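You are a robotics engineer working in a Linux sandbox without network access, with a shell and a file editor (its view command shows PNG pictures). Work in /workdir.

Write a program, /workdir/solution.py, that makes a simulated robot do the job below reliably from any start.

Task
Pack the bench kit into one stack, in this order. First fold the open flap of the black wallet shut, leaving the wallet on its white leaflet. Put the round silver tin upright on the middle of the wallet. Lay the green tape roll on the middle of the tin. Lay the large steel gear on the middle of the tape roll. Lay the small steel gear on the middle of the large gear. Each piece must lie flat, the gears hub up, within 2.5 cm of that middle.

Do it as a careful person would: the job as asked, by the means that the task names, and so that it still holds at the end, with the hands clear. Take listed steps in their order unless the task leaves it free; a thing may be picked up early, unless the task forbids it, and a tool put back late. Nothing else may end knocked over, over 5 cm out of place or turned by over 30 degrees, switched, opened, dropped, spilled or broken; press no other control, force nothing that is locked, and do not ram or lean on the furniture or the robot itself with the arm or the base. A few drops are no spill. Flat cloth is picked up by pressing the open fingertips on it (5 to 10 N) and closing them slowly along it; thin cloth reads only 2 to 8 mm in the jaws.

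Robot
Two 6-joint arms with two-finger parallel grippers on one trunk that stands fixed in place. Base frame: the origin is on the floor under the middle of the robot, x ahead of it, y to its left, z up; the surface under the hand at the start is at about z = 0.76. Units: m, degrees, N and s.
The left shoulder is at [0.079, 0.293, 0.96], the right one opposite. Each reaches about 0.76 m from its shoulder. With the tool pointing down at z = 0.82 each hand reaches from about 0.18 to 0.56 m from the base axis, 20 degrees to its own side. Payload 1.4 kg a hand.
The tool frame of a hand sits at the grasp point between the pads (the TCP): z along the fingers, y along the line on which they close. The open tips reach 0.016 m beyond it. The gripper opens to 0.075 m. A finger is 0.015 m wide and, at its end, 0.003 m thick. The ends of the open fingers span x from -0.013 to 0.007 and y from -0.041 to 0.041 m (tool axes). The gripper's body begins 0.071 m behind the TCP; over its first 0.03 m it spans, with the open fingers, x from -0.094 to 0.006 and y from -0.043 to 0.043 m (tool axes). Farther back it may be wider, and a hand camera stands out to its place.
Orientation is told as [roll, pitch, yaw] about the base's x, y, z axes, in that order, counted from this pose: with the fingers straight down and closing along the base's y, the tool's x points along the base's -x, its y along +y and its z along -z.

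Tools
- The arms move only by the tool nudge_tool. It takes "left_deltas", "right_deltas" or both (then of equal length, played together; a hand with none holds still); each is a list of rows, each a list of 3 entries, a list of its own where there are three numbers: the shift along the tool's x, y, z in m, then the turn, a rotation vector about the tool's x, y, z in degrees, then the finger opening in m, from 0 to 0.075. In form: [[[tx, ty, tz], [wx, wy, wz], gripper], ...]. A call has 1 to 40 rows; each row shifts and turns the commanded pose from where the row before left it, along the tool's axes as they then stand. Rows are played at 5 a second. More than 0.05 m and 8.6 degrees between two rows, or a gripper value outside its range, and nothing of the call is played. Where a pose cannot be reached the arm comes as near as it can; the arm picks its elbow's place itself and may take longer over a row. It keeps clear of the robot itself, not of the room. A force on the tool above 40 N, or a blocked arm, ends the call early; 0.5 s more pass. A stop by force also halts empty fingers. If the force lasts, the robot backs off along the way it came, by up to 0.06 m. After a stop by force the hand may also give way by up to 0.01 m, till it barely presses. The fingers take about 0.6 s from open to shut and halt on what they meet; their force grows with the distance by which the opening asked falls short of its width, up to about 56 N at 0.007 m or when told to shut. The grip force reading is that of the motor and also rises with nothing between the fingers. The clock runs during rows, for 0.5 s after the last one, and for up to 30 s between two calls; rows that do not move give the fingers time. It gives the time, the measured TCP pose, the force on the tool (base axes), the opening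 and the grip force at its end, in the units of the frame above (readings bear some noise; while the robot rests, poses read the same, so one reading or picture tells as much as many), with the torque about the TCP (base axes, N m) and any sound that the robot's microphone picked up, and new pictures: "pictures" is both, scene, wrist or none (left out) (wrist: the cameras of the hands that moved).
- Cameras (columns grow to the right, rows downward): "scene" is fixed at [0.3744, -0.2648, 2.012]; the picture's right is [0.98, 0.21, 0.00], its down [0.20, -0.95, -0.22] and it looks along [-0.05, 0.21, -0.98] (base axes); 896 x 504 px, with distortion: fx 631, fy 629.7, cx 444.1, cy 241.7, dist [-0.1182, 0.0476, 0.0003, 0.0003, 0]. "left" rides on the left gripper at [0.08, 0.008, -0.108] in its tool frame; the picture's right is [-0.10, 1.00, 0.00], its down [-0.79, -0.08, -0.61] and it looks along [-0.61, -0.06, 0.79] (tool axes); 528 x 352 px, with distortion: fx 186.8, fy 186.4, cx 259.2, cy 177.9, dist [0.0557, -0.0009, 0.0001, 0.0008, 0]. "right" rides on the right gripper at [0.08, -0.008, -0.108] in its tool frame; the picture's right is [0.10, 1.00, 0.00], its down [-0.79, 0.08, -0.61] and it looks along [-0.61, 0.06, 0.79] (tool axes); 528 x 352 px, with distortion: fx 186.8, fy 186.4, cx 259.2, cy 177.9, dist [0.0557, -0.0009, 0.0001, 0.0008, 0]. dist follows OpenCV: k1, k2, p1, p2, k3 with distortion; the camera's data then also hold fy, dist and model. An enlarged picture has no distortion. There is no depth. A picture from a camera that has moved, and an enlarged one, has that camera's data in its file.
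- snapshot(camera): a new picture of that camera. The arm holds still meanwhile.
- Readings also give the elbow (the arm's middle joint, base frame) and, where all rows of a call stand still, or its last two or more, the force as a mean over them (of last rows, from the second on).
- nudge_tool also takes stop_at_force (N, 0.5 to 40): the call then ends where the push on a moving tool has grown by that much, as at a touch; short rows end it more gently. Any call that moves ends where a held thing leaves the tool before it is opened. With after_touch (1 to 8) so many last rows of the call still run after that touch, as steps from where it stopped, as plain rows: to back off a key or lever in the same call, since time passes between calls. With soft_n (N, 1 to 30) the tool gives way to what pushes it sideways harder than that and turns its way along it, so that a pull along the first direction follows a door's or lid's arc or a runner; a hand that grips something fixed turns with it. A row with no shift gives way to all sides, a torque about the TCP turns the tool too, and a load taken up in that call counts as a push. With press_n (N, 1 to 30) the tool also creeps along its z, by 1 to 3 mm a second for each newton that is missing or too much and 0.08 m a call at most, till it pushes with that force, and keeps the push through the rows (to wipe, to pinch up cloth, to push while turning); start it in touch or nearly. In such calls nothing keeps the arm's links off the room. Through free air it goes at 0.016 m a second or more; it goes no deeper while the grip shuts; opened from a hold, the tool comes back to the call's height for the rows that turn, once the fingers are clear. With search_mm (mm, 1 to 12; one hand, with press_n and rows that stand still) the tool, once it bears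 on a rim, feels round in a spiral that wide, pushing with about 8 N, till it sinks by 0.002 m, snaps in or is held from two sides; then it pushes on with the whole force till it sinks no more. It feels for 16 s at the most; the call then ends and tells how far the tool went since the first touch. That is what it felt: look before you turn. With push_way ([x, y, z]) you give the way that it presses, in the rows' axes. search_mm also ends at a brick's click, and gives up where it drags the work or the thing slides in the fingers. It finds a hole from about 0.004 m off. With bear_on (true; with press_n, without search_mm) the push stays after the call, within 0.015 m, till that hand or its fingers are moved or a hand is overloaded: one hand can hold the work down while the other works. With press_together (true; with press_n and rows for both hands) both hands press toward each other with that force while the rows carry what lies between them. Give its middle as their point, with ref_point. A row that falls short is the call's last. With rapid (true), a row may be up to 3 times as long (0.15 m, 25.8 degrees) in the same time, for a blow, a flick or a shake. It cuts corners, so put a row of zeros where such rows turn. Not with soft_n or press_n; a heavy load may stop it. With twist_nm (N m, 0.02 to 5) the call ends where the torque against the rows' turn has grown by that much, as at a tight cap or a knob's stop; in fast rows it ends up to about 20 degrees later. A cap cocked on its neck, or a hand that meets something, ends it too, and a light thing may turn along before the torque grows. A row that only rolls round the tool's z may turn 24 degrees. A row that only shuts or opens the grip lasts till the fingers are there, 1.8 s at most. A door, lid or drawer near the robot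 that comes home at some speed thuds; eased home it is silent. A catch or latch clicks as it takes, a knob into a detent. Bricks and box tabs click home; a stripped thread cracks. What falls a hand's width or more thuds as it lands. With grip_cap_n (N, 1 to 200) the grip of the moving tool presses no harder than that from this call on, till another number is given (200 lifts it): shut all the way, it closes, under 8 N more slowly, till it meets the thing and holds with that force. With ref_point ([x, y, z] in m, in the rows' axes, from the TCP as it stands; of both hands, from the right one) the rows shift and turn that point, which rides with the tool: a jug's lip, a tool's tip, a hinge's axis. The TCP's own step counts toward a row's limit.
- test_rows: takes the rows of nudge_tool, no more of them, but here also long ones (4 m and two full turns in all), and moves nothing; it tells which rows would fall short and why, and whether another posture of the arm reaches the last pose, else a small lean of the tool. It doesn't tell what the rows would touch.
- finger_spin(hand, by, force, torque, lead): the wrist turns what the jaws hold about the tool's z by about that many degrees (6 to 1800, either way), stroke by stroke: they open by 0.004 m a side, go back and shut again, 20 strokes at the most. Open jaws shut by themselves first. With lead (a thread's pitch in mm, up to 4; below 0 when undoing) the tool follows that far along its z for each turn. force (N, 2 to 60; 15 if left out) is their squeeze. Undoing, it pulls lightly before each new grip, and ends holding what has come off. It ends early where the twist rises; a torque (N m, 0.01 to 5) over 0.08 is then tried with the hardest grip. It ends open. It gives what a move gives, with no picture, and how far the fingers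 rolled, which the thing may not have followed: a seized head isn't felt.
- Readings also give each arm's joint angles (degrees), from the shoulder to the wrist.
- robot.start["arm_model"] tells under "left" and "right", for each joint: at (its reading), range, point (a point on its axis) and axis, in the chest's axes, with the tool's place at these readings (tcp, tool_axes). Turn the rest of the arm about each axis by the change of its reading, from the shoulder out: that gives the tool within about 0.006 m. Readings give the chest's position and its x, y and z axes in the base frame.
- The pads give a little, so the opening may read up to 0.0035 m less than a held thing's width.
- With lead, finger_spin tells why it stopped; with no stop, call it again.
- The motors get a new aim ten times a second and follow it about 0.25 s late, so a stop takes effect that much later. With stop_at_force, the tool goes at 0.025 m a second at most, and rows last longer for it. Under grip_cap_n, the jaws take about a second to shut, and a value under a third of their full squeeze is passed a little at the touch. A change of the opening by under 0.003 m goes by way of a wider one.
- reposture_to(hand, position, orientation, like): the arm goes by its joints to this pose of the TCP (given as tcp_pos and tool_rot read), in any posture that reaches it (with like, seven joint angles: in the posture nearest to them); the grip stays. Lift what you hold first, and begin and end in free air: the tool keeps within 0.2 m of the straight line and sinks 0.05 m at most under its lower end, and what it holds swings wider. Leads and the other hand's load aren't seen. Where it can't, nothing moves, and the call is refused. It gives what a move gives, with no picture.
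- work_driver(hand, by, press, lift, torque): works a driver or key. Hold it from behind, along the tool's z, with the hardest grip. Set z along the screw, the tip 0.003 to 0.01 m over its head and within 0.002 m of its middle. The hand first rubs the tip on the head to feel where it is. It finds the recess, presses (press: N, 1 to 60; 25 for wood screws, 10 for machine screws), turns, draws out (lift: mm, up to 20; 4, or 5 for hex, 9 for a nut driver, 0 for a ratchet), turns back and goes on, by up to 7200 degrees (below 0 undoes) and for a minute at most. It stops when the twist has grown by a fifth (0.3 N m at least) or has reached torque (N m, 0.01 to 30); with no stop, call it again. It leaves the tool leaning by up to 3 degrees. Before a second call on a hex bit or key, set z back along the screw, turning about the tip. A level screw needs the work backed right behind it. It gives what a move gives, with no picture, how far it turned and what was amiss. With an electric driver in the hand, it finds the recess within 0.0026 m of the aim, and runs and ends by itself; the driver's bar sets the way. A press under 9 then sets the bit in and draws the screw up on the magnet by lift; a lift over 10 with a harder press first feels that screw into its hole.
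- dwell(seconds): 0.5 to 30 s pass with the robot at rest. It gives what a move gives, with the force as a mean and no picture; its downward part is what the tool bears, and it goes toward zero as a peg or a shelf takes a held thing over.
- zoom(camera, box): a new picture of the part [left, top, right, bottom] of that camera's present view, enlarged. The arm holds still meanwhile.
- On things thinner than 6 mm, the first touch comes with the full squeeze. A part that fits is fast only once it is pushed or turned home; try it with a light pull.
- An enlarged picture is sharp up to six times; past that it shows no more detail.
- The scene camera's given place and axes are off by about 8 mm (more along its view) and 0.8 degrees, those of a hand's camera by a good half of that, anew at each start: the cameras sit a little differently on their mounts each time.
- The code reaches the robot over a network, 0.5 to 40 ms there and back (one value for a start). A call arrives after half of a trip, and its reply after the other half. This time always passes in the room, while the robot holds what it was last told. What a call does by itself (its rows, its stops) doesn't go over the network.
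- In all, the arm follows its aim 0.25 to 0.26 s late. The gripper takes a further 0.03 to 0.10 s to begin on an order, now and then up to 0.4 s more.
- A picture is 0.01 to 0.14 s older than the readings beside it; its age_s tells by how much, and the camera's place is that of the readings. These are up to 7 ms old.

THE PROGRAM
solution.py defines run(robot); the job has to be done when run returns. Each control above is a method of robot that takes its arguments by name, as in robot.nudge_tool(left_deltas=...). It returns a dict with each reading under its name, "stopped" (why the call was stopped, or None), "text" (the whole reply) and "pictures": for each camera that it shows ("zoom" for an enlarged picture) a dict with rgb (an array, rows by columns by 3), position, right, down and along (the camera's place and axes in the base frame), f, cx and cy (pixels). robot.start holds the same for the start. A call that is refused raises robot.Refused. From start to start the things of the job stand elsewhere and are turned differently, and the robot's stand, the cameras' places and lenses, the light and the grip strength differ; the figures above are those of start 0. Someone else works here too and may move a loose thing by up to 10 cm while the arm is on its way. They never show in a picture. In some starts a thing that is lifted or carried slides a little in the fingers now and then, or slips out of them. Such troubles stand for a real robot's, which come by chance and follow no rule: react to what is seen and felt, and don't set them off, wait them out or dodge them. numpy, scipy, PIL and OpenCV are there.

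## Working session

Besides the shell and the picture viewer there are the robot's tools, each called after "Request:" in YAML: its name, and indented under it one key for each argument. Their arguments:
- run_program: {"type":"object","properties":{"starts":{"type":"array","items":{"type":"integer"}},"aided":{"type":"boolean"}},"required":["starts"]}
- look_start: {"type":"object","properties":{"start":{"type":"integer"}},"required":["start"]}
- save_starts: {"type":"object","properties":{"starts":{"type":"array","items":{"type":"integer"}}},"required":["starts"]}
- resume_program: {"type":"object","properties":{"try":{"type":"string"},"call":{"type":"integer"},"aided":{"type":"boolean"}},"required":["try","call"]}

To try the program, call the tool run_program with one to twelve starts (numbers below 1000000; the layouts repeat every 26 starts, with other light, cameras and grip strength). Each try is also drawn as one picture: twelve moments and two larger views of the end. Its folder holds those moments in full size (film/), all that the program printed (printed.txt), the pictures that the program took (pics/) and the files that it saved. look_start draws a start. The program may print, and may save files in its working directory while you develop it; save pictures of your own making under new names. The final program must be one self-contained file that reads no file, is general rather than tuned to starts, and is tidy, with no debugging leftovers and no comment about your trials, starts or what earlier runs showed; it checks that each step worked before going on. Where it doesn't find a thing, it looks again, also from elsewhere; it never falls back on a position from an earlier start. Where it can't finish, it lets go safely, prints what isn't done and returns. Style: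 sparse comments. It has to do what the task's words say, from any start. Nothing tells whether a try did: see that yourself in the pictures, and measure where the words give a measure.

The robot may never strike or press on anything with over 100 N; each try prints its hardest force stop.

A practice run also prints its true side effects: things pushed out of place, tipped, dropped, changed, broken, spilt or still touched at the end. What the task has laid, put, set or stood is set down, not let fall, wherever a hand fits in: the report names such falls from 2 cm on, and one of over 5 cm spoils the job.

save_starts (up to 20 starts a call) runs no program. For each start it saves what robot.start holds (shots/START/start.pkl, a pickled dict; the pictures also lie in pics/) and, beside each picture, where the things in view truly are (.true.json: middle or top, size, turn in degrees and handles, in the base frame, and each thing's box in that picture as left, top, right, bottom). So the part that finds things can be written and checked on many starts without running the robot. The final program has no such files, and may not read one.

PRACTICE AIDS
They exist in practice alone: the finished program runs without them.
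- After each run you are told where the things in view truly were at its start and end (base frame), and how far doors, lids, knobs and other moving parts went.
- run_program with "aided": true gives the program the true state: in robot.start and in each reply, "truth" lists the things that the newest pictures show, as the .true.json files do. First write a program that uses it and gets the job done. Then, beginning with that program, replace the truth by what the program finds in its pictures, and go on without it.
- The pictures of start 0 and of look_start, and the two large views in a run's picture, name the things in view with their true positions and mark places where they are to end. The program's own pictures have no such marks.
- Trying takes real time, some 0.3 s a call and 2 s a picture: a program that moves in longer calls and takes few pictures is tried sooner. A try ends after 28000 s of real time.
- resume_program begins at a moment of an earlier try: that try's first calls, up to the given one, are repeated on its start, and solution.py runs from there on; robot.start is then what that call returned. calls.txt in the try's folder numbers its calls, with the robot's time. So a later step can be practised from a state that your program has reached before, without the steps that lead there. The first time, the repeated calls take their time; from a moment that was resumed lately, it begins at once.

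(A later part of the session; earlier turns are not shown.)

View /workdir/m.png

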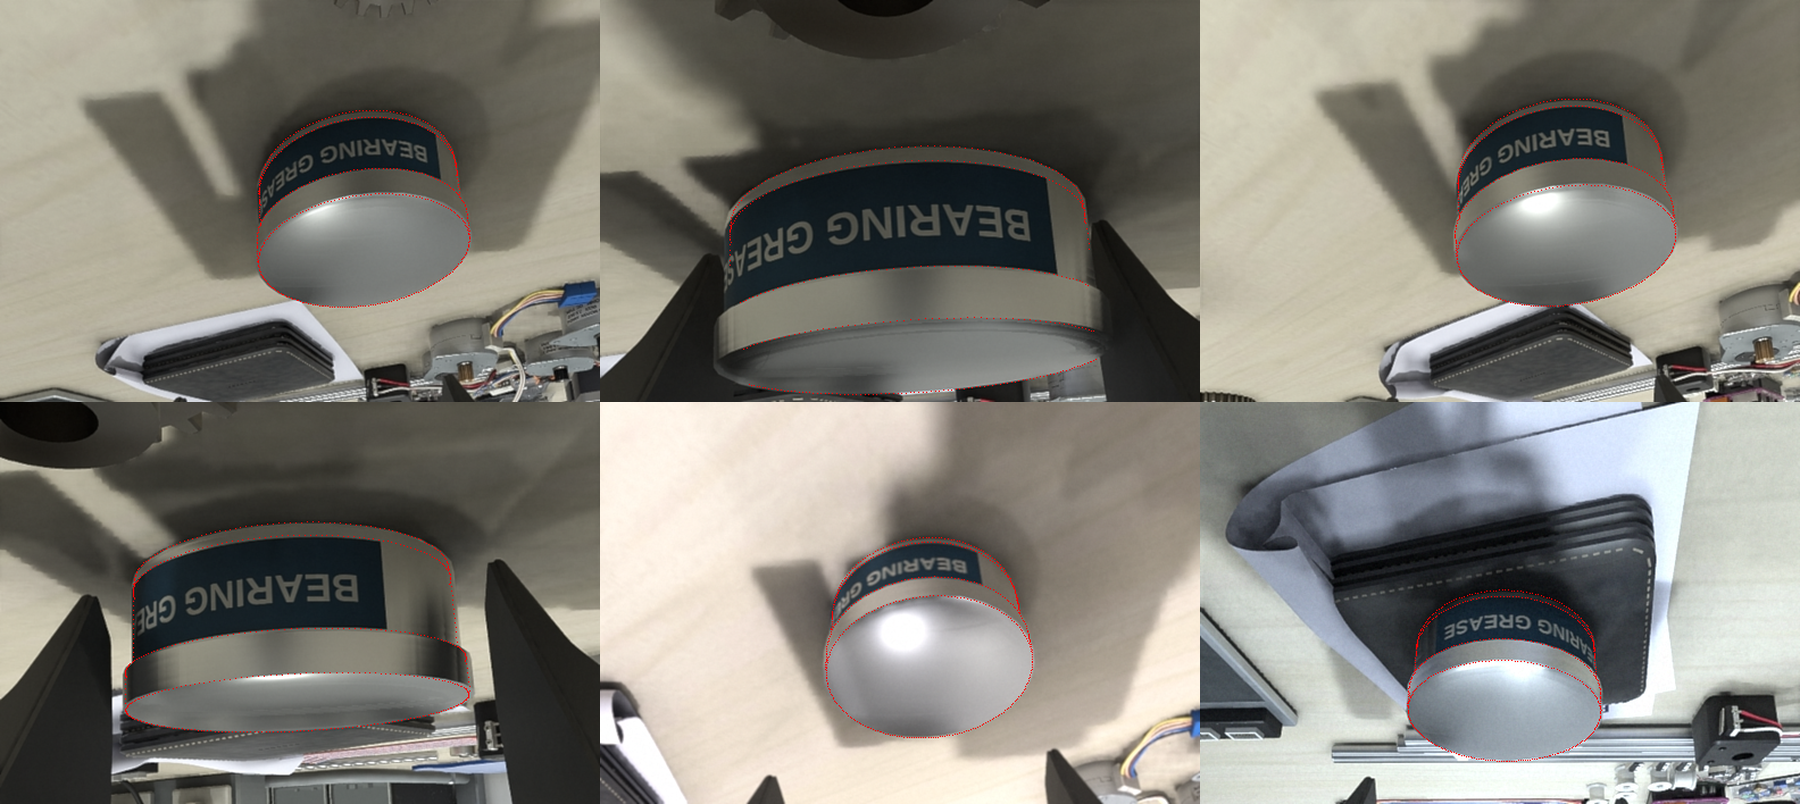

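```bash
cd /workdir && ls && wc -l *.py
```

```text
__pycache__
a.txt
arm.py
b.txt
dbg.py
dev.py
dev_solution.py
eyes.py
fits.pkl
fold.py
last.sh
lib0.py
m.png
m1.png
m2.png
mont.py
pics
plot.py
runs
shots
solution.py
srch.py
start0
summ.py
t_b2.py
t_brute.py
t_c.py
t_chroma.py
t_crop.py
t_dim.py
t_fing.py
t_fing2.py
t_fit.py
t_hand.py
t_lag.py
t_lag2.py
t_lag3.py
t_plan.py
t_q.py
t_reach.py
t_refit.py
t_srch.py
t_tab.py
t_view.py
t_wal.py
t_wal2.py
t_wal3.py
task.py
vis.py
wal.py
   237 arm.py
    18 dbg.py
    14 dev.py
     7 dev_solution.py
   227 eyes.py
   198 fold.py
   106 lib0.py
    13 mont.py
     9 plot.py
    21 solution.py
    44 srch.py
    10 summ.py
    19 t_b2.py
    22 t_brute.py
    11 t_c.py
    13 t_chroma.py
     9 t_crop.py
    25 t_dim.py
    18 t_fing.py
    35 t_fing2.py
    26 t_fit.py
    15 t_hand.py
    17 t_lag.py
    20 t_lag2.py
    21 t_lag3.py
    26 t_plan.py
    16 t_q.py
     9 t_reach.py
    16 t_refit.py
    12 t_srch.py
     5 t_tab.py
    17 t_view.py
    23 t_wal.py
    10 t_wal2.py
    15 t_wal3.py
   326 task.py
   375 vis.py
   156 wal.py
  2161 total
```

```bash
cd /workdir && cat arm.py
```

```text
from vis import *

DOWN = np.diag([-1.0, 1.0, -1.0])
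OPEN = 0.075
CLEAR = 0.95
PARK = np.radians([-70, 5, 92, 62, 90, 0])


class Failed(Exception):
    """A step did not work out."""


def tool_axes(heading, tilt, spin=0.0):
    """Fingers pointing down, leaned by tilt toward the heading, then spun about themselves (degrees)."""
    return Rotation.from_euler("ZYZ", [heading, -tilt, spin], degrees=True).as_matrix() @ DOWN


def moved(pose, by):
    return Pose(pose.pos + by, pose.axes)


def cross(a, b):
    return np.array([a[1] * b[2] - a[2] * b[1], a[2] * b[0] - a[0] * b[2], a[0] * b[1] - a[1] * b[0]])


def angle_about(axis, a, b):
    return np.arctan2(axis @ cross(a, b), a @ b - (a @ axis) * (b @ axis))


class Chain:
    """Kinematics of an arm with a swivel, three parallel joints and a wrist of two crossing ones."""

    def __init__(self, start, side):
        model = start["arm_model"][side]
        chest = Pose(start["chest position"], np.array(start["chest axes"]).T)
        used = [i for i, axis in enumerate(model["axis"]) if np.linalg.norm(axis) > 0.5]
        self.zero = np.radians(model["at"])[used]
        self.low, self.high = np.radians(model["range"])[used].T
        points = chest.apply(np.array(model["point"])[used])
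        axes = unit(np.array(model["axis"])[used] @ chest.axes.T)
        axes[1:4] = pitch = unit(axes[1] - axes[0] * (axes[0] @ axes[1]))
        axes[4] = unit(axes[4] - pitch * (pitch @ axes[4]))
        axes[5] = unit(axes[5] - axes[4] * (axes[4] @ axes[5]))
        points[4:] = points[5] + axes[5] * (axes[5] @ (points[4] - points[5]))
        self.points, self.axes = points - np.outer((points - points[0]) @ pitch, pitch), axes
        tool = chest @ Pose(model["tcp"], np.array(model["tool_axes"]).T)
        self.tool = Pose(tool.pos, Rotation.from_matrix(tool.axes).as_matrix())

    def forward(self, q):
        pose = self.tool
        for axis, point, angle in zip(self.axes[::-1], self.points[::-1], (q - self.zero)[::-1]):
            spin = turn(axis * angle)
            pose = Pose(point - spin @ point, spin) @ pose
        return pose

    def solve(self, pose):
        """Joint angles for a pose, and the room left there (degrees to a limit, or mm of reach)."""
        foot, shoulder, elbow, cuff, wrist, _ = self.points
        swivel, pitch, _, _, yaw, roll = self.axes
        goal = pose.apply(self.tool.local(wrist)) - foot
        first = angle_about(swivel, wrist - foot, goal)
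        back = turn(-first * swivel)
        rest = back @ pose.axes @ self.tool.axes.T
        total = angle_about(pitch, cross(pitch, roll), cross(pitch, rest @ roll))
        rest = turn(-total * pitch) @ rest
        fifth = angle_about(yaw, roll, rest @ roll)
        sixth = angle_about(roll, yaw, turn(-fifth * yaw) @ rest @ yaw)
        span = back @ goal + foot + turn(total * pitch) @ (cuff - wrist) - shoulder
        upper, lower = elbow - shoulder, cuff - elbow
        a, b, c = (np.sqrt(v @ v) for v in (upper, lower, span))
        bend = angle_about(pitch, upper, lower)
        third = np.sign(bend) * np.arccos(np.clip((c * c - a * a - b * b) / (2 * a * b), -1, 0.998)) - bend
        second = angle_about(pitch, upper + turn(third * pitch) @ lower, span)
        q = self.zero + [first, second, third, total - second - third, fifth, sixth]
        q = (q + np.pi) % (2 * np.pi) - np.pi
        return q, min(np.degrees(np.minimum(q - self.low, self.high - q).min()), 700 * (a + b - c))

    def margin(self, *poses):
        return min(self.solve(pose)[1] for pose in poses)


class Arm:
    def __init__(self, robot, side):
        self.robot, self.side = robot, side
        self.chain = Chain(robot.start, side)
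        self.read(robot.start)
        self.aim, self.opening = self.q.copy(), OPEN
        self.mount, self.camera, self.lens = Pose([0, 0, 0]), None, None

    def read(self, reply):
        side = self.side
        axes = Rotation.from_euler("xyz", reply[side + "_tool_rot"], degrees=True).as_matrix() @ DOWN
        self.pose = Pose(reply[side + "_tcp_pos"], axes)
        self.q = self.chain.solve(self.pose)[0]
        self.width, self.force = reply[side + "_gripper_width"], np.array(reply[side + "_force"])
        self.reply = reply

    @property
    def aimed(self):
        return self.chain.forward(self.aim)

    def heading(self, point):
        way = point - self.chain.points[0]
        return np.degrees(np.arctan2(way[1], way[0]))

    def play(self, path, **options):
        """Send one row for each set of joint angles."""
        path = np.clip(path, self.chain.low + 0.02, self.chain.high - 0.02)
        for first in range(0, len(path), 40):
            rows, last = [], self.aimed
            for q in path[first:first + 40]:
                pose = self.chain.forward(q)
                step = last.inverse() @ pose
                rows.append([step.pos.tolist(), np.degrees(turn_of(step.axes)).tolist(), float(self.opening)])
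                last = pose
            try:
                self.read(self.robot.nudge_tool(**{self.side + "_deltas": rows}, **options))
            except self.robot.Refused as error:
                raise Failed(f"the {self.side} arm refused a move: {error}") from error
            self.aim = q.copy()
            if self.reply["stopped"] or np.linalg.norm(last.pos - self.pose.pos) > 0.05:
                self.aim = self.q.copy()
                raise Failed(f"the {self.side} arm was stopped: {self.reply['stopped']}")

    def between(self, goals, step=0.035):
        """Joint angles in short enough steps from the present aim through the goals."""
        path, q = [], self.aim
        for goal in goals:
            poses = [self.chain.forward(q + (goal - q) * t) for t in np.linspace(0, 1, 9)]
            moves = [a.inverse() @ b for a, b in zip(poses, poses[1:])]
            size = max(max(np.linalg.norm(m.pos) / step, np.linalg.norm(turn_of(m.axes)) / 0.13) for m in moves)
            count = max(1, int(np.ceil(8 * size)))
            path += [q + (goal - q) * (i + 1) / count for i in range(count)]
            q = goal
        return path

    def move(self, *poses, step=0.02, **options):
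        """Straight lines from the present aim through the poses."""
        path, last = [], self.aimed
        for pose in poses:
            spin = turn_of(pose.axes @ last.axes.T)
            count = int(np.ceil(max(np.linalg.norm(pose.pos - last.pos) / step, np.linalg.norm(spin) / 0.1, 1)))
            for t in np.arange(1, count + 1) / count:
                q, room = self.chain.solve(Pose(last.pos + t * (pose.pos - last.pos), turn(t * spin) @ last.axes))
                if room < -4:
                    raise Failed(f"out of the {self.side} arm's reach")
                path.append(q)
            last = pose
        self.play(self.between(path, 0.048), **options)

    def shift(self, by, step=0.02, **options):
        self.move(moved(self.aimed, by), step=step, **options)

    def settle(self, pos, level=0.0007, height=0.003, tries=8):
        """Move the aim on until the soft joints have brought the tool to a place."""
        for _ in range(tries):
            miss = pos - self.pose.pos
            if np.hypot(*miss[:2]) < level and abs(miss[2]) < height:
                break
            self.shift(miss * [0.75, 0.75, 0.8 * (abs(miss[2]) >= height)], 0.004)

    def follow(self, pose, **options):
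        """One short step to a pose, allowing for how far the tool now rests from its aim."""
        lag = np.clip(self.aimed.pos - self.pose.pos, -0.014, 0.014)
        self.move(moved(pose, lag), step=0.007, **options)
        if np.linalg.norm(pose.pos - self.pose.pos) > 0.022:
            raise Failed(f"something is in the way of the {self.side} hand")

    def lower(self, pos, beyond=0.0):
        """Creep down to a place and that far beyond it; True if something stalls the tool on the way."""
        free = 0.011
        trace = []  #D
        for _ in range(60):
            miss, height = pos - self.pose.pos, self.pose.pos[2]
            if miss[2] - beyond > -0.0005:
                break
            sink = np.clip(beyond - miss[2], 0.0012, 0.0025 if miss[2] > -0.005 - beyond / 2 else 0.006)
            self.shift(np.r_[0.75 * miss[:2], -sink])
            lag = self.pose.pos[2] - self.aimed.pos[2]
            trace.append("%.1f/%.1f" % ((self.pose.pos[2] - pos[2]) * 1e3, lag * 1e3))  #D
            if height - self.pose.pos[2] > 0.5 * sink:
                free = lag
            elif lag > free + 0.0035 and miss[2] > -0.004 - beyond or lag > 0.018:
                print("      stall", *trace)  #D
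                return True
        print("      lower", *trace)  #D
        return False

    def press(self, depth):
        """Sink the aim in the way that makes the blocked tool push straight down."""
        slope = np.array([self.chain.forward(self.aim + 1e-4 * e).pos[2] - self.aimed.pos[2] for e in np.eye(6)]) / 1e-4
        self.play([self.aim - depth * slope / (slope @ slope)])

    def grip(self, opening, **options):
        self.opening = float(np.clip(opening, 0, OPEN))
        self.play([self.aim] * 2, **options)

    def drawn_in(self, pose):
        """The pose, moved toward or away from the shoulder as far as the reach demands."""
        inward = unit((self.chain.points[0] - pose.pos) * [1, 1, 0])
        poses = [moved(pose, back * inward) for back in (0, 0.01, 0.02, 0.04, 0.07, 0.1, -0.03, -0.06)]
        return max(poses, key=lambda p: min(self.chain.margin(p), 4))

    def above(self, pose):
        return self.drawn_in(Pose([*pose.pos[:2], max(pose.pos[2], CLEAR)], pose.axes))

    def back_off(self):
        """Lift the fingers off whatever they touch and draw them back along themselves."""
        if self.pose.pos[2] < CLEAR - 0.05:
            lifted = self.drawn_in(moved(self.aimed, 0.03 * UP))
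            self.move(lifted, self.drawn_in(moved(lifted, -0.06 * lifted.axes[:, 2])))

    def rise(self):
        if self.aimed.pos[2] < CLEAR - 0.02:
            self.move(self.above(self.aimed))

    def swing(self, q):
        """Go to joint angles high above the bench, drawn in if the way round is long."""
        wide = abs(q[0] - self.aim[0]) > 0.7
        self.play(self.between([np.r_[a[0], PARK[1:]] for a in (self.aim, q) if wide] + [q]))

    def park(self):
        if np.abs(self.q - PARK).max() > 0.1:
            self.rise()
            self.swing(PARK)

    def travel(self, pose):
        if self.chain.margin(pose) < 0:
            raise Failed(f"out of the {self.side} arm's reach")
        self.rise()
        self.swing(self.chain.solve(self.above(pose))[0])
        self.move(pose)

    def upright(self, points):
        """The least leaning attitude in which the tool comfortably reaches all points."""
        choices = [tool_axes(self.heading(points[0]), tilt) for tilt in range(15, 58, 3)]
        return max(choices, key=lambda axes: min(self.chain.margin(*(Pose(p, axes) for p in points)), 8))
```

```bash
cd /workdir && cat vis.py
```

```text
from contextlib import suppress
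from copy import copy
from functools import cached_property
from itertools import chain, product

import cv2
import numpy as np
from scipy.spatial.transform import Rotation

UP = np.array([0.0, 0.0, 1.0])
TABLE = 0.76


def turn(vector):
    return cv2.Rodrigues(np.asarray(vector, float))[0]


def turn_of(matrix):
    return Rotation.from_matrix(matrix).as_rotvec()


def unit(v):
    return v / np.linalg.norm(v, axis=-1, keepdims=True)


def righting(a, b):
    """The least turn that takes one direction to another."""
    axis = np.cross(a, b)
    return axis * np.arctan2(np.linalg.norm(axis), a @ b) / max(np.linalg.norm(axis), 1e-9)


def blur(image, sigma):
    return cv2.GaussianBlur(image, (0, 0), sigma)


def sample(image, uv):
    uv = np.asarray(uv, np.float32)
    if not uv.size:
        return np.zeros(uv.shape[:-1] + image.shape[2:], image.dtype)
    flat = uv if uv.ndim == 3 else uv[None]
    values = cv2.remap(image, flat[..., 0], flat[..., 1], cv2.INTER_LINEAR)
    return values if uv.ndim == 3 else values[0]


def edge_field(rgb, sigma=0.9):
    """Edge direction at each pixel as a doubled-angle vector, weighted by local contrast."""
    image = blur(np.log(rgb.astype(np.float32) + 24), sigma)
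    gx, gy = cv2.Sobel(image, -1, 1, 0, scale=0.125), cv2.Sobel(image, -1, 0, 1, scale=0.125)
    xx, yy, xy = (blur((a * b).sum(2), sigma) for a, b in ((gx, gx), (gy, gy), (gx, gy)))
    energy = xx + yy
    noise = np.percentile(energy[energy > 0][::7], 25) if energy.any() else 1.0
    level = blur(energy, 3 * sigma) + 0.5 * energy + 8 * noise
    return np.dstack([xx - yy, 2 * xy]) / level[..., None]


def doubled(normal):
    return np.stack([normal[..., 0] ** 2 - normal[..., 1] ** 2, 2 * normal[..., 0] * normal[..., 1]], -1)


class View:
    def __init__(self, picture):
        self.rgb = picture["rgb"]
        self.pos = np.array(picture["position"], float)
        axes = np.array([picture[k] for k in ("right", "down", "along")], float).T
        self.axes = Rotation.from_matrix(axes).as_matrix()
        self.f = np.array([picture["f"], picture.get("fy", picture["f"])], float)
        self.centre = np.array([picture["cx"], picture["cy"]], float)
        self.dist = np.array(picture.get("dist", np.zeros(5)), float)
        self.size = np.array(self.rgb.shape[1::-1])
        self.tint = np.median(self.rgb[::8, ::8].reshape(-1, 3), 0) + 8.0
        self.mask = self.blocker = None

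    @cached_property
    def edges(self):
        return edge_field(self.rgb)

    def depth(self, points):
        return (points - self.pos) @ self.axes[:, 2]

    def pixel(self, point):
        """Size of a pixel at that point, in metres."""
        return self.depth(point) / self.f[0]

    def project(self, points):
        local = (points - self.pos) @ self.axes
        z = np.maximum(local[..., 2], 1e-4)
        x, y = np.clip(local[..., 0] / z, -3, 3), np.clip(local[..., 1] / z, -3, 3)
        k1, k2, p1, p2, k3 = self.dist
        r = x * x + y * y
        gain = 1 + r * (k1 + r * (k2 + r * k3))
        u = x * gain + 2 * p1 * x * y + p2 * (r + 2 * x * x)
        v = y * gain + p1 * (r + 2 * y * y) + 2 * p2 * x * y
        return np.stack([u, v], -1) * self.f + self.centre

    def inside(self, uv, margin=2):
        return np.all((uv > margin) & (uv < self.size - 1 - margin), -1)


class Plan:
    """A picture redrawn on the plane through a centre that faces up, or some other way."""

    def __init__(self, view, centre, half, step, normal=UP):
        self.view, self.step, self.normal, self.level = view, step, normal, centre @ normal
        first = np.array([1.0, 0, 0]) if normal is UP else unit(np.cross(view.axes[:, 1], normal))
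        self.basis = np.array([first, np.cross(normal, first)])
        self.origin = self.basis @ centre - half
        grid = np.dstack(np.meshgrid(*(self.origin[:, None] + step * np.arange(int(2 * half / step)))))
        uv = view.project(grid @ self.basis + self.level * normal)
        shrink = step / view.pixel(centre)
        source = blur(view.rgb, 0.4 * shrink) if shrink > 1.5 else view.rgb
        self.rgb, self.valid = sample(source, uv), view.inside(uv, 1)
        self.rgb[~self.valid] = 0

    def edges(self, sigma=0.8):
        inner = cv2.erode(self.valid.astype(np.uint8), np.ones((7, 7), np.uint8))
        return edge_field(self.rgb, sigma) * inner[..., None]

    def scale(self, points):
        """How much larger things at those points are drawn than they are."""
        return (self.level - self.view.pos @ self.normal) / ((points - self.view.pos) @ self.normal)

    def project(self, points):
        met = self.view.pos + (points - self.view.pos) * self.scale(points)[..., None]
        return (met @ self.basis.T - self.origin) / self.step


def polyline(corners, spacing=0.001):
    """Points along the segments between the corners, with their directions."""
    points, ways = [], []
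    for a, b in zip(corners[:-1], corners[1:]):
        a, b = np.array(a, float), np.array(b, float)
        count = max(1, round(np.linalg.norm(b - a) / spacing))
        points.append(a + (b - a) * ((np.arange(count) + 0.5) / count)[:, None])
        ways.append(np.tile(unit(b - a), (count, 1)))
    return np.hstack([np.vstack(points), np.vstack(ways)])


def circle(radius, z, spacing=0.001):
    a = np.linspace(0, 2 * np.pi, int(2 * np.pi * radius / spacing), endpoint=False)
    return np.c_[radius * np.cos(a), radius * np.sin(a), 0 * a + z, -np.sin(a), np.cos(a), 0 * a]


def behind(points, eye, radius, low, high):
    """Which points an upright cylinder about the origin hides from the eye."""
    ray = eye - points
    a = (ray[:, :2] ** 2).sum(1) + 1e-12
    b = (ray[:, :2] * points[:, :2]).sum(1) / a
    square = b * b - ((points[:, :2] ** 2).sum(1) - radius ** 2) / a
    root = np.sqrt(np.maximum(square, 0))
    rise = np.where(np.abs(ray[:, 2]) < 1e-9, 1e-9, ray[:, 2])
    t0, t1 = (low - points[:, 2]) / rise, (high - points[:, 2]) / rise
    enter = np.maximum.reduce([-b - root, np.minimum(t0, t1), 0 * a])
    leave = np.minimum.reduce([-b + root, np.maximum(t0, t1), 0 * a + 1])
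    return (square > 0) & (leave > enter)


class Piece:
    """A round thing: cylinders (radius, low, high), further circles (radius, z) and maybe teeth."""

    def __init__(self, name, solids, rings, teeth=0):
        self.name, self.solids, self.teeth = name, solids, teeth
        self.radius, self.height = max(s[0] for s in solids), solids[-1][2]
        self.face = max(s[2] for s in solids if s[0] == self.radius)
        lines = [circle(r, z) for r, z in rings]
        self.walls = solids
        if teeth:
            tip, root = self.radius, self.radius - 0.0027
            self.solids, self.walls = [(root, 0, self.face)] + solids[1:], solids[1:]
            angle = 2 * np.pi / teeth * (np.arange(teeth)[:, None] + [-0.29, -0.13, 0.13, 0.29]).ravel()
            radius = np.tile([root, tip, tip, root], teeth)
            corners = np.c_[radius * np.cos(angle), radius * np.sin(angle), 0 * angle]
            ring = np.vstack([corners, corners[:1]])
            lines.append(polyline(ring + self.face * UP, 0.0014))
            self.skirt = np.vstack([polyline([c, c + self.face * UP], 0.003) for c in corners[radius == tip]]
                                   + [polyline(corners[i + 1:i + 3]) for i in range(0, len(corners), 4)])
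        self.lines = np.vstack(lines)

    def hides(self, points, eye, slack=-0.0003):
        hidden = [behind(points, eye, r + slack, low - slack, high + slack) for r, low, high in self.solids]
        return np.any(hidden, 0)

    def outline(self, eye):
        """The edges that show from the eye, as rows of point and direction in the piece's frame."""
        lines = [self.lines]
        away, bearing = np.hypot(*eye[:2]), np.arctan2(eye[1], eye[0])
        for radius, low, high in self.walls:
            if away > max(1.5 * radius, 0.3 * abs(eye[2])):
                for a in bearing + np.arccos(radius / away) * np.array([-1, 1]):
                    foot = radius * np.array([np.cos(a), np.sin(a), 0])
                    lines.append(polyline([foot + low * UP, foot + high * UP]))
        if self.teeth:
            facing = (unit(self.skirt[:, :2]) * unit(eye - self.skirt[:, :3])[:, :2]).sum(1)
            lines.append(self.skirt[facing > 0.25])
        lines = np.vstack(lines)
        return lines[~self.hides(lines[:, :3], eye)]


def gear(name, radius, teeth):
    return Piece(name, [(radius, 0, 0.008), (0.009, 0.008, 0.016)],
                 [(0.009, 0.016), (0.004, 0.016), (0.009, 0.008)], teeth)


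TIN = Piece("silver tin", [(0.0345, 0, 0.02), (0.036, 0.02, 0.0277)],
            [(0.0343, 0), (0.0345, 0.0025), (0.036, 0.02), (0.0358, 0.0277)])
TAPE = Piece("green tape roll", [(0.031, 0, 0.019)],
             [(0.031, 0), (0.031, 0.019), (0.0203, 0.019), (0.0173, 0.019)])
LARGE = gear("large gear", 0.026, 32)
SMALL = gear("small gear", 0.02, 24)
PIECES = (TIN, TAPE, LARGE, SMALL)


class Pose:
    def __init__(self, pos, axes=np.eye(3), score=0.0):
        self.pos, self.axes, self.score = np.array(pos, float), np.array(axes, float), score

    def apply(self, points):
        return points @ self.axes.T + self.pos

    def local(self, points):
        return (points - self.pos) @ self.axes

    def __matmul__(self, other):
        return Pose(self.apply(other.pos), self.axes @ other.axes, other.score)

    def inverse(self):
        return Pose(-self.pos @ self.axes, self.axes.T)


def drawn(shape, pose, view, canvas):
    """A shape's edges as points in space, places on the canvas and normals there."""
    lines = shape.outline(pose.local(view.pos))
    points = pose.apply(lines[:, :3])
    uv = canvas.project(points)
    along = canvas.project(points + 1e-4 * lines[:, 3:] @ pose.axes.T) - uv
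    length = np.linalg.norm(along, axis=1)
    keep = length > 0.2 * length.sum() / max(len(length), 1)
    if view.mask is not None:
        keep &= sample(view.mask, view.project(points)) == 0
    if view.blocker is not None:
        piece, place = view.blocker
        keep &= ~piece.hides(place.local(points), place.local(view.pos), 0.001)
    normal = along[keep, ::-1] * [-1, 1] / length[keep, None]
    return points[keep], uv[keep], normal


def edge_score(shape, pose, view):
    _, uv, normal = drawn(shape, pose, view, view)
    keep = view.inside(uv)
    if keep.sum() < 30:
        return 0.0
    steps = np.linspace(-1, 1, 3)[None, :, None] * max(0.7, 0.00025 / view.pixel(pose.pos))
    field = sample(view.edges, uv[keep, None] + steps * normal[keep, None])
    match = (field * doubled(normal[keep])[:, None]).sum(2).max(1)
    return float(np.clip(match, 0, 0.7).mean() / 0.7 * min(1, keep.mean() / 0.7))


def refine(shape, pose, view, prior, spread, reaches=(2.0, 1.5, 1.0, 0.7, 0.5, 0.4, 0.4)):
    """Pull a pose onto the picture's edges; prior and spread (m and rad) hold what they leave free.

    A seventh spread lets the shape's hinge bend as well.
    """
    pose, stiffness = Pose(pose.pos, pose.axes), np.diag(1 / np.square(spread))
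    for reach in reaches:
        points, uv, normal = drawn(shape, pose, view, view)
        keep = view.inside(uv)
        if keep.sum() < 30:
            return Pose(pose.pos, pose.axes)
        points, uv, normal = points[keep], uv[keep], normal[keep]
        pixel = view.pixel(pose.pos)
        span = max(1.2, reach * 0.001 / pixel)
        steps = np.linspace(-2 * span, 2 * span, 25)
        field = sample(view.edges, uv[:, None] + steps[None, :, None] * normal[:, None])
        match = np.maximum((field * doubled(normal)[:, None]).sum(2), 0)
        peak = (match[:, 1:-1] >= match[:, :-2]) & (match[:, 1:-1] > match[:, 2:])
        merit = peak * match[:, 1:-1] * np.exp(-0.5 * (steps[1:-1] / span) ** 2)
        index, rows = merit.argmax(1) + 1, np.arange(len(uv))
        a, b, c = (match[rows, index + k] for k in (-1, 0, 1))
        gap = steps[index] + (steps[1] - steps[0]) * np.clip((a - c) / (2 * (a - 2 * b + c) - 1e-9), -1, 1)
        weight = np.minimum(b, 0.7) ** 2 * (merit.max(1) > 0.05)
        pull = np.stack([((view.project(points + 1e-5 * e) - uv) * normal).sum(1) / 1e-5 for e in np.eye(3)], 1)
        slope = np.hstack([pull, np.cross(points - pose.pos, pull)])
        off = np.r_[pose.pos - prior.pos, turn_of(pose.axes @ prior.axes.T)]
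        if len(spread) > 6:
            slope, off = np.c_[slope, slope[:, 3:] @ pose.axes[:, 1] * shape.swings(pose.local(points))], np.r_[off, 0]
        step = np.zeros(len(spread))
        for _ in range(3):
            w = weight / (1 + ((gap - slope @ step) / (0.5 * span)) ** 2) / (1.5 * span) ** 2
            step = np.linalg.solve(slope.T * w @ slope + stiffness, slope.T @ (w * gap) - stiffness @ off)
        pose = Pose(pose.pos + step[:3], turn(step[3:6]) @ pose.axes)
        if len(spread) > 6:
            shape.bend(np.degrees(step[6]))
    pose.score = edge_score(shape, pose, view)
    return pose


def match_map(shape, pose, plan, field):
    """How well the shape's edges fit at every shift in a plan, and the shift of its first cell."""
    _, uv, normal = drawn(shape, pose, plan.view, plan)
    if len(uv) < 30 or np.ptp(uv, axis=0).max() > 2 * len(field):
        return np.zeros(field.shape[:2], np.float32), np.zeros(2)
    low = np.floor(uv.min(0))
    cell = np.round(uv - low).astype(int)
    stencil = np.zeros((*(cell.max(0)[::-1] + 1), 2), np.float32)
    np.add.at(stencil, (cell[:, 1], cell[:, 0]), doubled(normal) / len(uv))
    half = np.array(stencil.shape[1::-1]) // 2
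    fit = sum(cv2.filter2D(field[..., k], -1, stencil[..., k], borderType=cv2.BORDER_CONSTANT) for k in (0, 1))
    return fit, -(low + half) * plan.step


def peaks(fit, count, gap):
    top = (fit == cv2.dilate(fit, np.ones((2 * gap + 1,) * 2, np.uint8))) & (fit > 0)
    rows, columns = np.nonzero(top)
    order = np.argsort(-fit[rows, columns])[:count]
    return [(fit[rows[i], columns[i]], np.array([columns[i], rows[i]])) for i in order]


def locate(piece, view, guess, within, lean=0.0, rise=0.0, keep=6):
    """Best pose of a piece within some distance of a guess whose lean and height are that unsure."""
    centre = guess.apply(piece.face * UP)
    sight = unit(centre - view.pos)
    plan = Plan(view, centre, within + piece.radius + 0.012, 0.0007, UP if within > 1.5 * rise and sight[2] < -0.35 else -sight)
    field = blur(plan.edges(), 0.8)
    across = unit(np.cross(UP, sight))
    rings = 0 if lean < 0.025 else int(np.ceil(lean / 0.12))
    leans = [(a / max(rings, 1), b / max(rings, 1)) for a, b in product(range(-rings, rings + 1), repeat=2)
             if a * a + b * b <= rings * rings + 1]
    span = rise if plan.normal is UP else within
    found = []
    for depth in np.linspace(-span, span, 1 + 2 * round(span / 0.006)) if span > 0.003 else (0,):
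        middle = centre + sight * depth / (sight @ plan.normal)
        for a, b in leans:
            for phase in np.arange(4) / 4 / piece.teeth if piece.teeth else (0,):
                axes = turn(lean * (a * across + b * np.cross(across, UP))) @ guess.axes @ turn(2 * np.pi * phase * UP)
                pose = Pose(middle - axes[:, 2] * piece.face, axes)
                fit, first = match_map(piece, pose, plan, field)
                for value, cell in peaks(fit, 2, 4):
                    shift = (first + cell * plan.step) @ plan.basis / plan.scale(middle)
                    if np.linalg.norm(shift) < within * 1.2:
                        found.append((value, Pose(pose.pos + shift, axes)))
    found.sort(key=lambda item: -item[0])
    spread = [0.05, 0.05, max(rise, 0.0003), max(lean, 0.002), max(lean, 0.002), 1.0]
    reaches = (1.0, 0.8, 0.7, 0.6, 0.5, 0.4, 0.4) if piece.teeth else (1.5, 1.2, 1.0, 0.7, 0.5, 0.4, 0.4)
    fits = [refine(piece, pose, view, guess, spread, reaches) for _, pose in found[:keep]]
    return max(fits, key=lambda pose: pose.score, default=Pose(guess.pos, guess.axes))


FINGER = np.array([[-28, 0, -16], [-4.2, 0, 16], [6.5, 0.3, 15.3], [7, 2.5, 15.3], [7, 6.4, -9], [7, 14.7, -30]]) / 1000


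class Fingers:
    """Both fingers' outline as a hand camera sees it, in the tool frame."""

    def __init__(self, width):
        edge = FINGER + [0, width / 2, 0]
        self.lines = np.vstack([polyline(edge * [1, side, 1], 0.0007) for side in (-1, 1)])

    def outline(self, eye):
        return self.lines


def locate_fingers(view, hand, width):
    shape = Fingers(width)
    field = blur(view.edges, max(1.0, 0.0006 / view.pixel(hand.pos)))
    grid = np.arange(-0.011, 0.0111, 0.001)
    shifts = np.array([[a, b, 0] for a in grid for b in grid]) @ view.axes.T
    found = []
    for depth in np.arange(-0.009, 0.0091, 0.003):
        pose = Pose(hand.pos + depth * view.axes[:, 2], hand.axes)
        points, _, normal = drawn(shape, pose, view, view)
        fit = (sample(field, view.project(points + shifts[:, None])) * doubled(normal)).sum(2).mean(1)
        found.append((fit.max(), Pose(pose.pos + shifts[fit.argmax()], pose.axes)))
    found.sort(key=lambda item: -item[0])
    spread = [0.004] * 3 + [0.005] * 3
    fits = [refine(shape, pose, view, hand, spread, (1.0, 0.7, 0.5, 0.4, 0.4)) for _, pose in found[:3]]
    return max(fits, key=lambda pose: pose.score)
```

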